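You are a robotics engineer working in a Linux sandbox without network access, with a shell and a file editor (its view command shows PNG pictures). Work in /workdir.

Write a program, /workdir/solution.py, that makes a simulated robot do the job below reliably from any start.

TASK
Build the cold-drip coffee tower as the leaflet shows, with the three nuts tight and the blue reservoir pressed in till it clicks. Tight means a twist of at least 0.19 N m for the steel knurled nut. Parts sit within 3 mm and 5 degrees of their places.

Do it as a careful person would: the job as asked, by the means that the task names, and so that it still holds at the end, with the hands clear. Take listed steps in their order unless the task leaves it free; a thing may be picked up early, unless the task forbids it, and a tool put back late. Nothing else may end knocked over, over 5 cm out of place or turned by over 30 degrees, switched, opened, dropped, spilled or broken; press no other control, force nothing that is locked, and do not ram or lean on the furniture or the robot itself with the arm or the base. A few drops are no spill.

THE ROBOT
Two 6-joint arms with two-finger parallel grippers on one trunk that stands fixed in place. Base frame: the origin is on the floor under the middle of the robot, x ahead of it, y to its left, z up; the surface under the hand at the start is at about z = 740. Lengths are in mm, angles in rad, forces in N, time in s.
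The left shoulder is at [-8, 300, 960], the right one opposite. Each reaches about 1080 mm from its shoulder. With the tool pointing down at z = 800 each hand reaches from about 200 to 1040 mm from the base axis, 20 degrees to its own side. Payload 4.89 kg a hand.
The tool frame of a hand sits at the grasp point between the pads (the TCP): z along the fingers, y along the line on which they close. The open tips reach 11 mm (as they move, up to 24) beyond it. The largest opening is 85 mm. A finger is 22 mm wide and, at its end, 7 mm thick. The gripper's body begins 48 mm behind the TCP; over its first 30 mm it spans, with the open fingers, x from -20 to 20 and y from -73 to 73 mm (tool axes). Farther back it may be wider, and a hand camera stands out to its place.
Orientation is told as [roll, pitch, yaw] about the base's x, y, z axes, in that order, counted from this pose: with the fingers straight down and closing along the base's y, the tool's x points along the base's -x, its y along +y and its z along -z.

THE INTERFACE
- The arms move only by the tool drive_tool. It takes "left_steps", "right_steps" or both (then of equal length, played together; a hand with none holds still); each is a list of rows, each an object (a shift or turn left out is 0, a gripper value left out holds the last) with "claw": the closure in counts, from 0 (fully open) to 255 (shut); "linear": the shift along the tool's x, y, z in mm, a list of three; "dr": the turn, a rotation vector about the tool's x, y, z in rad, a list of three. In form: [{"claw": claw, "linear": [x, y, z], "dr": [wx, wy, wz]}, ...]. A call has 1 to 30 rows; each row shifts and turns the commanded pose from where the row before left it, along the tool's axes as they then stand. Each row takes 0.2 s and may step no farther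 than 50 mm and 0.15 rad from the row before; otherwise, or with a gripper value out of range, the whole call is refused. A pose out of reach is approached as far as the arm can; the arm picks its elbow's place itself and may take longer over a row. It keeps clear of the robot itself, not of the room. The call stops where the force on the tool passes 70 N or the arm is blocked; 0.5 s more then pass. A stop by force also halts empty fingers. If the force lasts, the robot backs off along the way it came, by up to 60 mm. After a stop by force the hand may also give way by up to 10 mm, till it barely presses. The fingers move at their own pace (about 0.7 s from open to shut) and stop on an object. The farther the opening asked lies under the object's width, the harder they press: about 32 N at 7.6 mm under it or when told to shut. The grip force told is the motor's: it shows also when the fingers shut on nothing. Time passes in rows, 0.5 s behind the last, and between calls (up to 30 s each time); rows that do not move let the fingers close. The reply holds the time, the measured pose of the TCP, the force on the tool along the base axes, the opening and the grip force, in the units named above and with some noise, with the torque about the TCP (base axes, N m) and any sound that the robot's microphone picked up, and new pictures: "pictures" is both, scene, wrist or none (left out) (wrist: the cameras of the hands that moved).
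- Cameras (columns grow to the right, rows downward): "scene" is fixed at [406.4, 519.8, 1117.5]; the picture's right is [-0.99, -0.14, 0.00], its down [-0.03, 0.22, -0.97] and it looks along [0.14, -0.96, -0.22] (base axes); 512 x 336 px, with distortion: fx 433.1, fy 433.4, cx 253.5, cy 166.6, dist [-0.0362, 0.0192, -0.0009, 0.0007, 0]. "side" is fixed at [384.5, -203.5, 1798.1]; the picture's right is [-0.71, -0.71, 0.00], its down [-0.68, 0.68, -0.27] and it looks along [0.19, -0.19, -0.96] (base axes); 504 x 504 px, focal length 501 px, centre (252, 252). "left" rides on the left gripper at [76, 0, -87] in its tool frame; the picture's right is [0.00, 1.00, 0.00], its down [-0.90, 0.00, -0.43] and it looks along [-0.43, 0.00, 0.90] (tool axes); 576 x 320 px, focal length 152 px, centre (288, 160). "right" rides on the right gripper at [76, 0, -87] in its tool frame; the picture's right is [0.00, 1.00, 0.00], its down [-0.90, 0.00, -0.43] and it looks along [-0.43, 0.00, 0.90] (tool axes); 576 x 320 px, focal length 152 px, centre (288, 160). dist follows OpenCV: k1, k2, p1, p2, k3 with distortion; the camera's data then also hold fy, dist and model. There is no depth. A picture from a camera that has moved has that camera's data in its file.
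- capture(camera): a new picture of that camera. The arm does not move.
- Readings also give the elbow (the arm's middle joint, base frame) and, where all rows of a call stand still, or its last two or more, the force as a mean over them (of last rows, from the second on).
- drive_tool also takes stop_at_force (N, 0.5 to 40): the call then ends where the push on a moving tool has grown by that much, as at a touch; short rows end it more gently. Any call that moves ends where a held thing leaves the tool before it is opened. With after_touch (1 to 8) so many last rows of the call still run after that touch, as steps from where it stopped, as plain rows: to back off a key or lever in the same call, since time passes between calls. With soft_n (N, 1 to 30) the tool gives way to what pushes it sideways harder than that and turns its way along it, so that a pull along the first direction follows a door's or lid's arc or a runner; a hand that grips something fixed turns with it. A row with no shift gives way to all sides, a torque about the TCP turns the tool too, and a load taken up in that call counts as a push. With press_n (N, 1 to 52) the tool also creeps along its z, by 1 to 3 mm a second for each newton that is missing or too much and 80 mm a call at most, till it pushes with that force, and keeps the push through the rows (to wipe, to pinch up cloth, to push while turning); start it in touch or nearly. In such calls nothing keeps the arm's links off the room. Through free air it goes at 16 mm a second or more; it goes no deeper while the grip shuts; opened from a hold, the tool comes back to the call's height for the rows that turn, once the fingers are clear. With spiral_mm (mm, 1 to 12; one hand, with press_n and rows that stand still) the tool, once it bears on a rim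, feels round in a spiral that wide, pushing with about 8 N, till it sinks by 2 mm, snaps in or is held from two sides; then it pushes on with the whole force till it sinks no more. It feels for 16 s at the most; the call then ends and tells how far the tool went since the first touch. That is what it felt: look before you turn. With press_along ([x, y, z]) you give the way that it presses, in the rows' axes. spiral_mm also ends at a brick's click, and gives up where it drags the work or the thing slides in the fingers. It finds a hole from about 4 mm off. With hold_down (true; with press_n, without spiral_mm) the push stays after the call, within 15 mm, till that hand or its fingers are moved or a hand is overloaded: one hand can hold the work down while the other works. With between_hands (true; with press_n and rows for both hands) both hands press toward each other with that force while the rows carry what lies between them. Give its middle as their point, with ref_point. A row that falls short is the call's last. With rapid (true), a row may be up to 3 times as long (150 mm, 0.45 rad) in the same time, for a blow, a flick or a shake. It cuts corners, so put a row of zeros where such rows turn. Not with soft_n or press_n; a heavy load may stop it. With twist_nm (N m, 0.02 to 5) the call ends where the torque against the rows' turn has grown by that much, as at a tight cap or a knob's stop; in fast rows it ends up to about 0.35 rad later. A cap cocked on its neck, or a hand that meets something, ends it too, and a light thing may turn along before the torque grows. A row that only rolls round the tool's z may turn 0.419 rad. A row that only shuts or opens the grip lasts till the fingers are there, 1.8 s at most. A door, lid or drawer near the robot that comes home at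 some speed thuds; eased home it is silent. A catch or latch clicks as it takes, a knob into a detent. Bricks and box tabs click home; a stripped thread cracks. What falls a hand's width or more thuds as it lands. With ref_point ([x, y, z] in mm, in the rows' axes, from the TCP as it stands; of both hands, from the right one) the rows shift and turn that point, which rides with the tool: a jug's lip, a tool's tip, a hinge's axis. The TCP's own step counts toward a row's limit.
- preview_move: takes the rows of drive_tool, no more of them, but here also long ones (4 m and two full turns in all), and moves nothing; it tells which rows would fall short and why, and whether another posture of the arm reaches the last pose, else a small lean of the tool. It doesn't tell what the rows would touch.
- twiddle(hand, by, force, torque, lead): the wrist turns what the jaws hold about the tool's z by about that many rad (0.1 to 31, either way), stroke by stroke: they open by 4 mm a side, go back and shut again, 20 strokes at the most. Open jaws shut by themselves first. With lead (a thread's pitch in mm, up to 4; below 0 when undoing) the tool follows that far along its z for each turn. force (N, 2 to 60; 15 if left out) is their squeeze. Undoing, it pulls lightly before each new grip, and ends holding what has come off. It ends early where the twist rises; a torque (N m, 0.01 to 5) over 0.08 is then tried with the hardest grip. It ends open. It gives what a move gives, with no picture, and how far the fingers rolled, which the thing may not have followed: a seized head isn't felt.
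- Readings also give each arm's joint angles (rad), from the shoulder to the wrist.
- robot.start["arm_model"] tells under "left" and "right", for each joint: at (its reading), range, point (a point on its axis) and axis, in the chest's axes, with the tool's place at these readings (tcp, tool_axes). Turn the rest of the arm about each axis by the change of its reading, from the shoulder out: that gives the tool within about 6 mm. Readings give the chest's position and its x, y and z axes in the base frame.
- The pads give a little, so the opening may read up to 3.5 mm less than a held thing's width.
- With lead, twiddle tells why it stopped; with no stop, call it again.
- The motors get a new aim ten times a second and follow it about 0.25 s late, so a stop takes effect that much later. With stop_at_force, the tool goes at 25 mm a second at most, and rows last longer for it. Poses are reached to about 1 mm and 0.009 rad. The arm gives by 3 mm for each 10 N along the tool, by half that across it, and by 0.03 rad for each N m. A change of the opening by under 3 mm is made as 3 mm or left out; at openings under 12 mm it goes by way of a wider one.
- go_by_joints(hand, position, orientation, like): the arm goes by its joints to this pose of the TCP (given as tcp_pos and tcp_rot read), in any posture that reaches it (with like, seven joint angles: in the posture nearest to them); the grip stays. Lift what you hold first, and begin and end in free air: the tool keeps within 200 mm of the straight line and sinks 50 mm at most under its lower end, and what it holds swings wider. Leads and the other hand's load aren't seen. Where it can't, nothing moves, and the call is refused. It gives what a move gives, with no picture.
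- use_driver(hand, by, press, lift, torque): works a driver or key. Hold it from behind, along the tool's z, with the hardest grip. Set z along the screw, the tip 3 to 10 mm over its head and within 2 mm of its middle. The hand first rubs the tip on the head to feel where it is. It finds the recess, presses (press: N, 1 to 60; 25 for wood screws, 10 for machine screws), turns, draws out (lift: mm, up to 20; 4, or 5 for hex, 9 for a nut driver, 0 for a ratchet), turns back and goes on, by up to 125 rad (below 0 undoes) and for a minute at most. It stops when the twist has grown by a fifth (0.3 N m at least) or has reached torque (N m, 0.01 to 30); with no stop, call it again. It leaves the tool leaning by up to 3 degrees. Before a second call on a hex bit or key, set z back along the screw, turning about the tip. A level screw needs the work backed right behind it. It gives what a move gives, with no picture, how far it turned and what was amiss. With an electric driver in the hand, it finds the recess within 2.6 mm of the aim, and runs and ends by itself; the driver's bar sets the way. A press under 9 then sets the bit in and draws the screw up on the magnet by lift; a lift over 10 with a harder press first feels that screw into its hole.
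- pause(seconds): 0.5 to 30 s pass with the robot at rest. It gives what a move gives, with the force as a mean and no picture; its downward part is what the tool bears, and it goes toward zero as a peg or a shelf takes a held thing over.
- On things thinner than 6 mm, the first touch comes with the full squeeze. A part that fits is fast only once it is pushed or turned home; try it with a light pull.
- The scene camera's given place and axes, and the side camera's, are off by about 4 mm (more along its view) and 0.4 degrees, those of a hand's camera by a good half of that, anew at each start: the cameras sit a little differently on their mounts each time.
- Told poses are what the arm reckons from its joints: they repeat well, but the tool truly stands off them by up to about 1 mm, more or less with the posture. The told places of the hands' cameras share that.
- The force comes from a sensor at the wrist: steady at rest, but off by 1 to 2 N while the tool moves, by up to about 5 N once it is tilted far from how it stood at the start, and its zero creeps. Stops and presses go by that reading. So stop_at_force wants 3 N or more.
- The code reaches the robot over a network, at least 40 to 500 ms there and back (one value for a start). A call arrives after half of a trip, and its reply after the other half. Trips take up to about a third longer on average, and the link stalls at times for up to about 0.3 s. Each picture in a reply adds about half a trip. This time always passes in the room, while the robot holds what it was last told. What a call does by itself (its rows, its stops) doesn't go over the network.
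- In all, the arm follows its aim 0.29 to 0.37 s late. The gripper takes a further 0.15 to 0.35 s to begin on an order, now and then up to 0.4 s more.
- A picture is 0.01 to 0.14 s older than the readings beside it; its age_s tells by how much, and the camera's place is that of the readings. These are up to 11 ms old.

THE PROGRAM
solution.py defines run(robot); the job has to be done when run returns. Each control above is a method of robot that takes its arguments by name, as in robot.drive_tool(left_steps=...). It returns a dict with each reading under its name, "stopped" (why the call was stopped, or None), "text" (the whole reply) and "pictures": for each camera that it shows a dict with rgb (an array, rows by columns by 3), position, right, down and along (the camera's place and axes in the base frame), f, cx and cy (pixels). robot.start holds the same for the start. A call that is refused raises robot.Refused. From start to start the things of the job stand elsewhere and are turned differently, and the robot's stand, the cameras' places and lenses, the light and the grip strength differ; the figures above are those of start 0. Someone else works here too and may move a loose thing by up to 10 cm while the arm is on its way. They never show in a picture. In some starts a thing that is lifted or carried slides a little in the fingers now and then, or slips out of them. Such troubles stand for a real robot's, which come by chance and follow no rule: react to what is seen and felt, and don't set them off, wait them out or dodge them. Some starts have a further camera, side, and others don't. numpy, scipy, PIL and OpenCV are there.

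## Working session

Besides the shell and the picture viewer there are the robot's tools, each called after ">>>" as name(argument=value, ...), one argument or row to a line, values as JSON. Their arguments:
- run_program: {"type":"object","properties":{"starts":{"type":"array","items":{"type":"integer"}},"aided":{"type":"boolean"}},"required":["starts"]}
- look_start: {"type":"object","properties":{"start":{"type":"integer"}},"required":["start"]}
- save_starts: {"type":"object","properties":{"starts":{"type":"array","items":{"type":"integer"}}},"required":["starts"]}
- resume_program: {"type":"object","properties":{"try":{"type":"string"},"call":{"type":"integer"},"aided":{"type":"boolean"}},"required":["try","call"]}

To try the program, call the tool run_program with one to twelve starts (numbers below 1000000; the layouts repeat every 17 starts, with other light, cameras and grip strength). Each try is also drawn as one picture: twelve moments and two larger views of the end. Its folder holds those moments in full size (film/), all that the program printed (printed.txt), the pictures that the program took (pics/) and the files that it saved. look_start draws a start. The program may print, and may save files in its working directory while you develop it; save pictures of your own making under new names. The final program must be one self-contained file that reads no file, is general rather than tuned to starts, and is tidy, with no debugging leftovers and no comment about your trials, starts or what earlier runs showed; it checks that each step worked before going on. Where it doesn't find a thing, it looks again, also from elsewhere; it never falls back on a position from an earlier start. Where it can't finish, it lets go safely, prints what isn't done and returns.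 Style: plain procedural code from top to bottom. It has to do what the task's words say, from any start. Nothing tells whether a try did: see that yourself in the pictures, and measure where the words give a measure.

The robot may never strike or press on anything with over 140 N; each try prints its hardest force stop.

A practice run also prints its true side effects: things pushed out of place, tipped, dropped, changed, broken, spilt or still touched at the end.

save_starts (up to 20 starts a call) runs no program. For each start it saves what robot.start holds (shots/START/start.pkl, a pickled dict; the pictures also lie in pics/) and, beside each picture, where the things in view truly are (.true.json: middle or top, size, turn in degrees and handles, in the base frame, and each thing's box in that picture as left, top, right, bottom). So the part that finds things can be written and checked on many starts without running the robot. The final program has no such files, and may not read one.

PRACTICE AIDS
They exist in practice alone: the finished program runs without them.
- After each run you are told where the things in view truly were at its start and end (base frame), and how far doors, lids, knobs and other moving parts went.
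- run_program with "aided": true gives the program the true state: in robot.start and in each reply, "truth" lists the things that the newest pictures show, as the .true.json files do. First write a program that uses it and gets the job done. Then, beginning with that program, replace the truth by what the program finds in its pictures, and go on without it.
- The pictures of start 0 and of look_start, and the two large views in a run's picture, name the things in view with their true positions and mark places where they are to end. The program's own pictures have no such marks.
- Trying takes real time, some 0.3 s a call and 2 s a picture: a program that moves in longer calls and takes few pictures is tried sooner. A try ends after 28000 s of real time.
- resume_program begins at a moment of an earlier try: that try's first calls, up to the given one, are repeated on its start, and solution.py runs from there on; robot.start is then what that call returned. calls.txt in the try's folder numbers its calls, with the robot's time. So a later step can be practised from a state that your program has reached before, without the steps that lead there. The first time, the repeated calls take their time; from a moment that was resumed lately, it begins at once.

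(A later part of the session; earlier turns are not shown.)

View /workdir/v/ends_028.png

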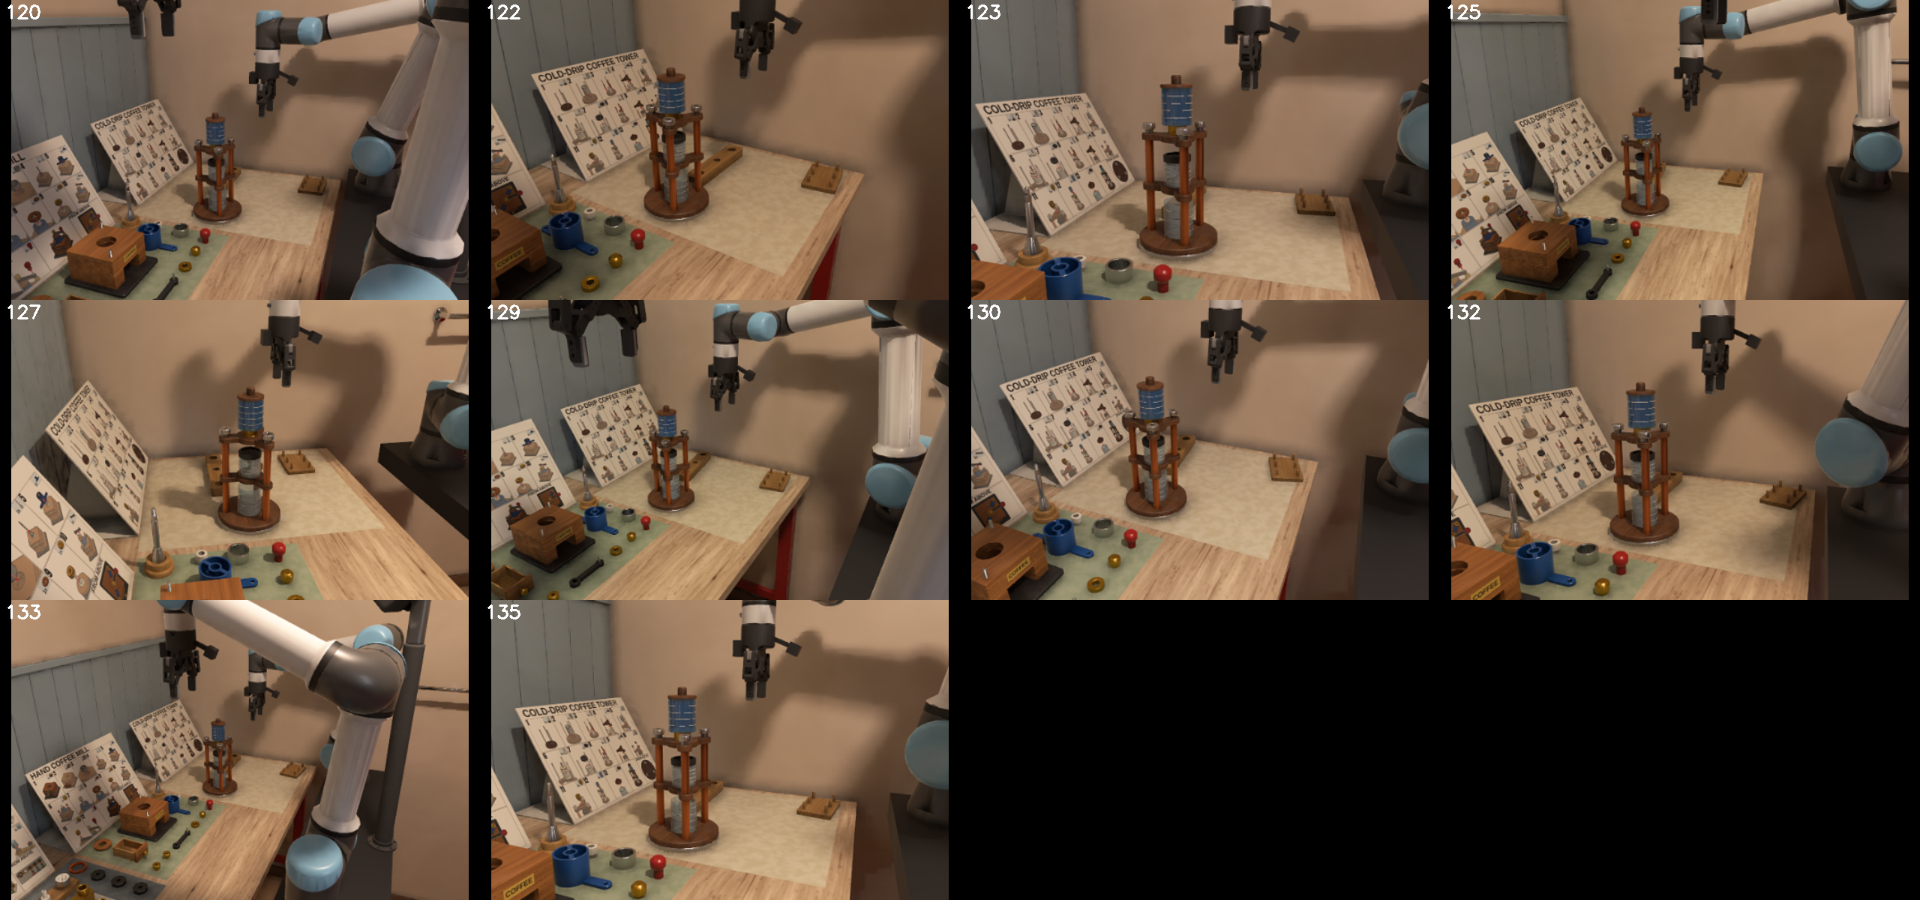

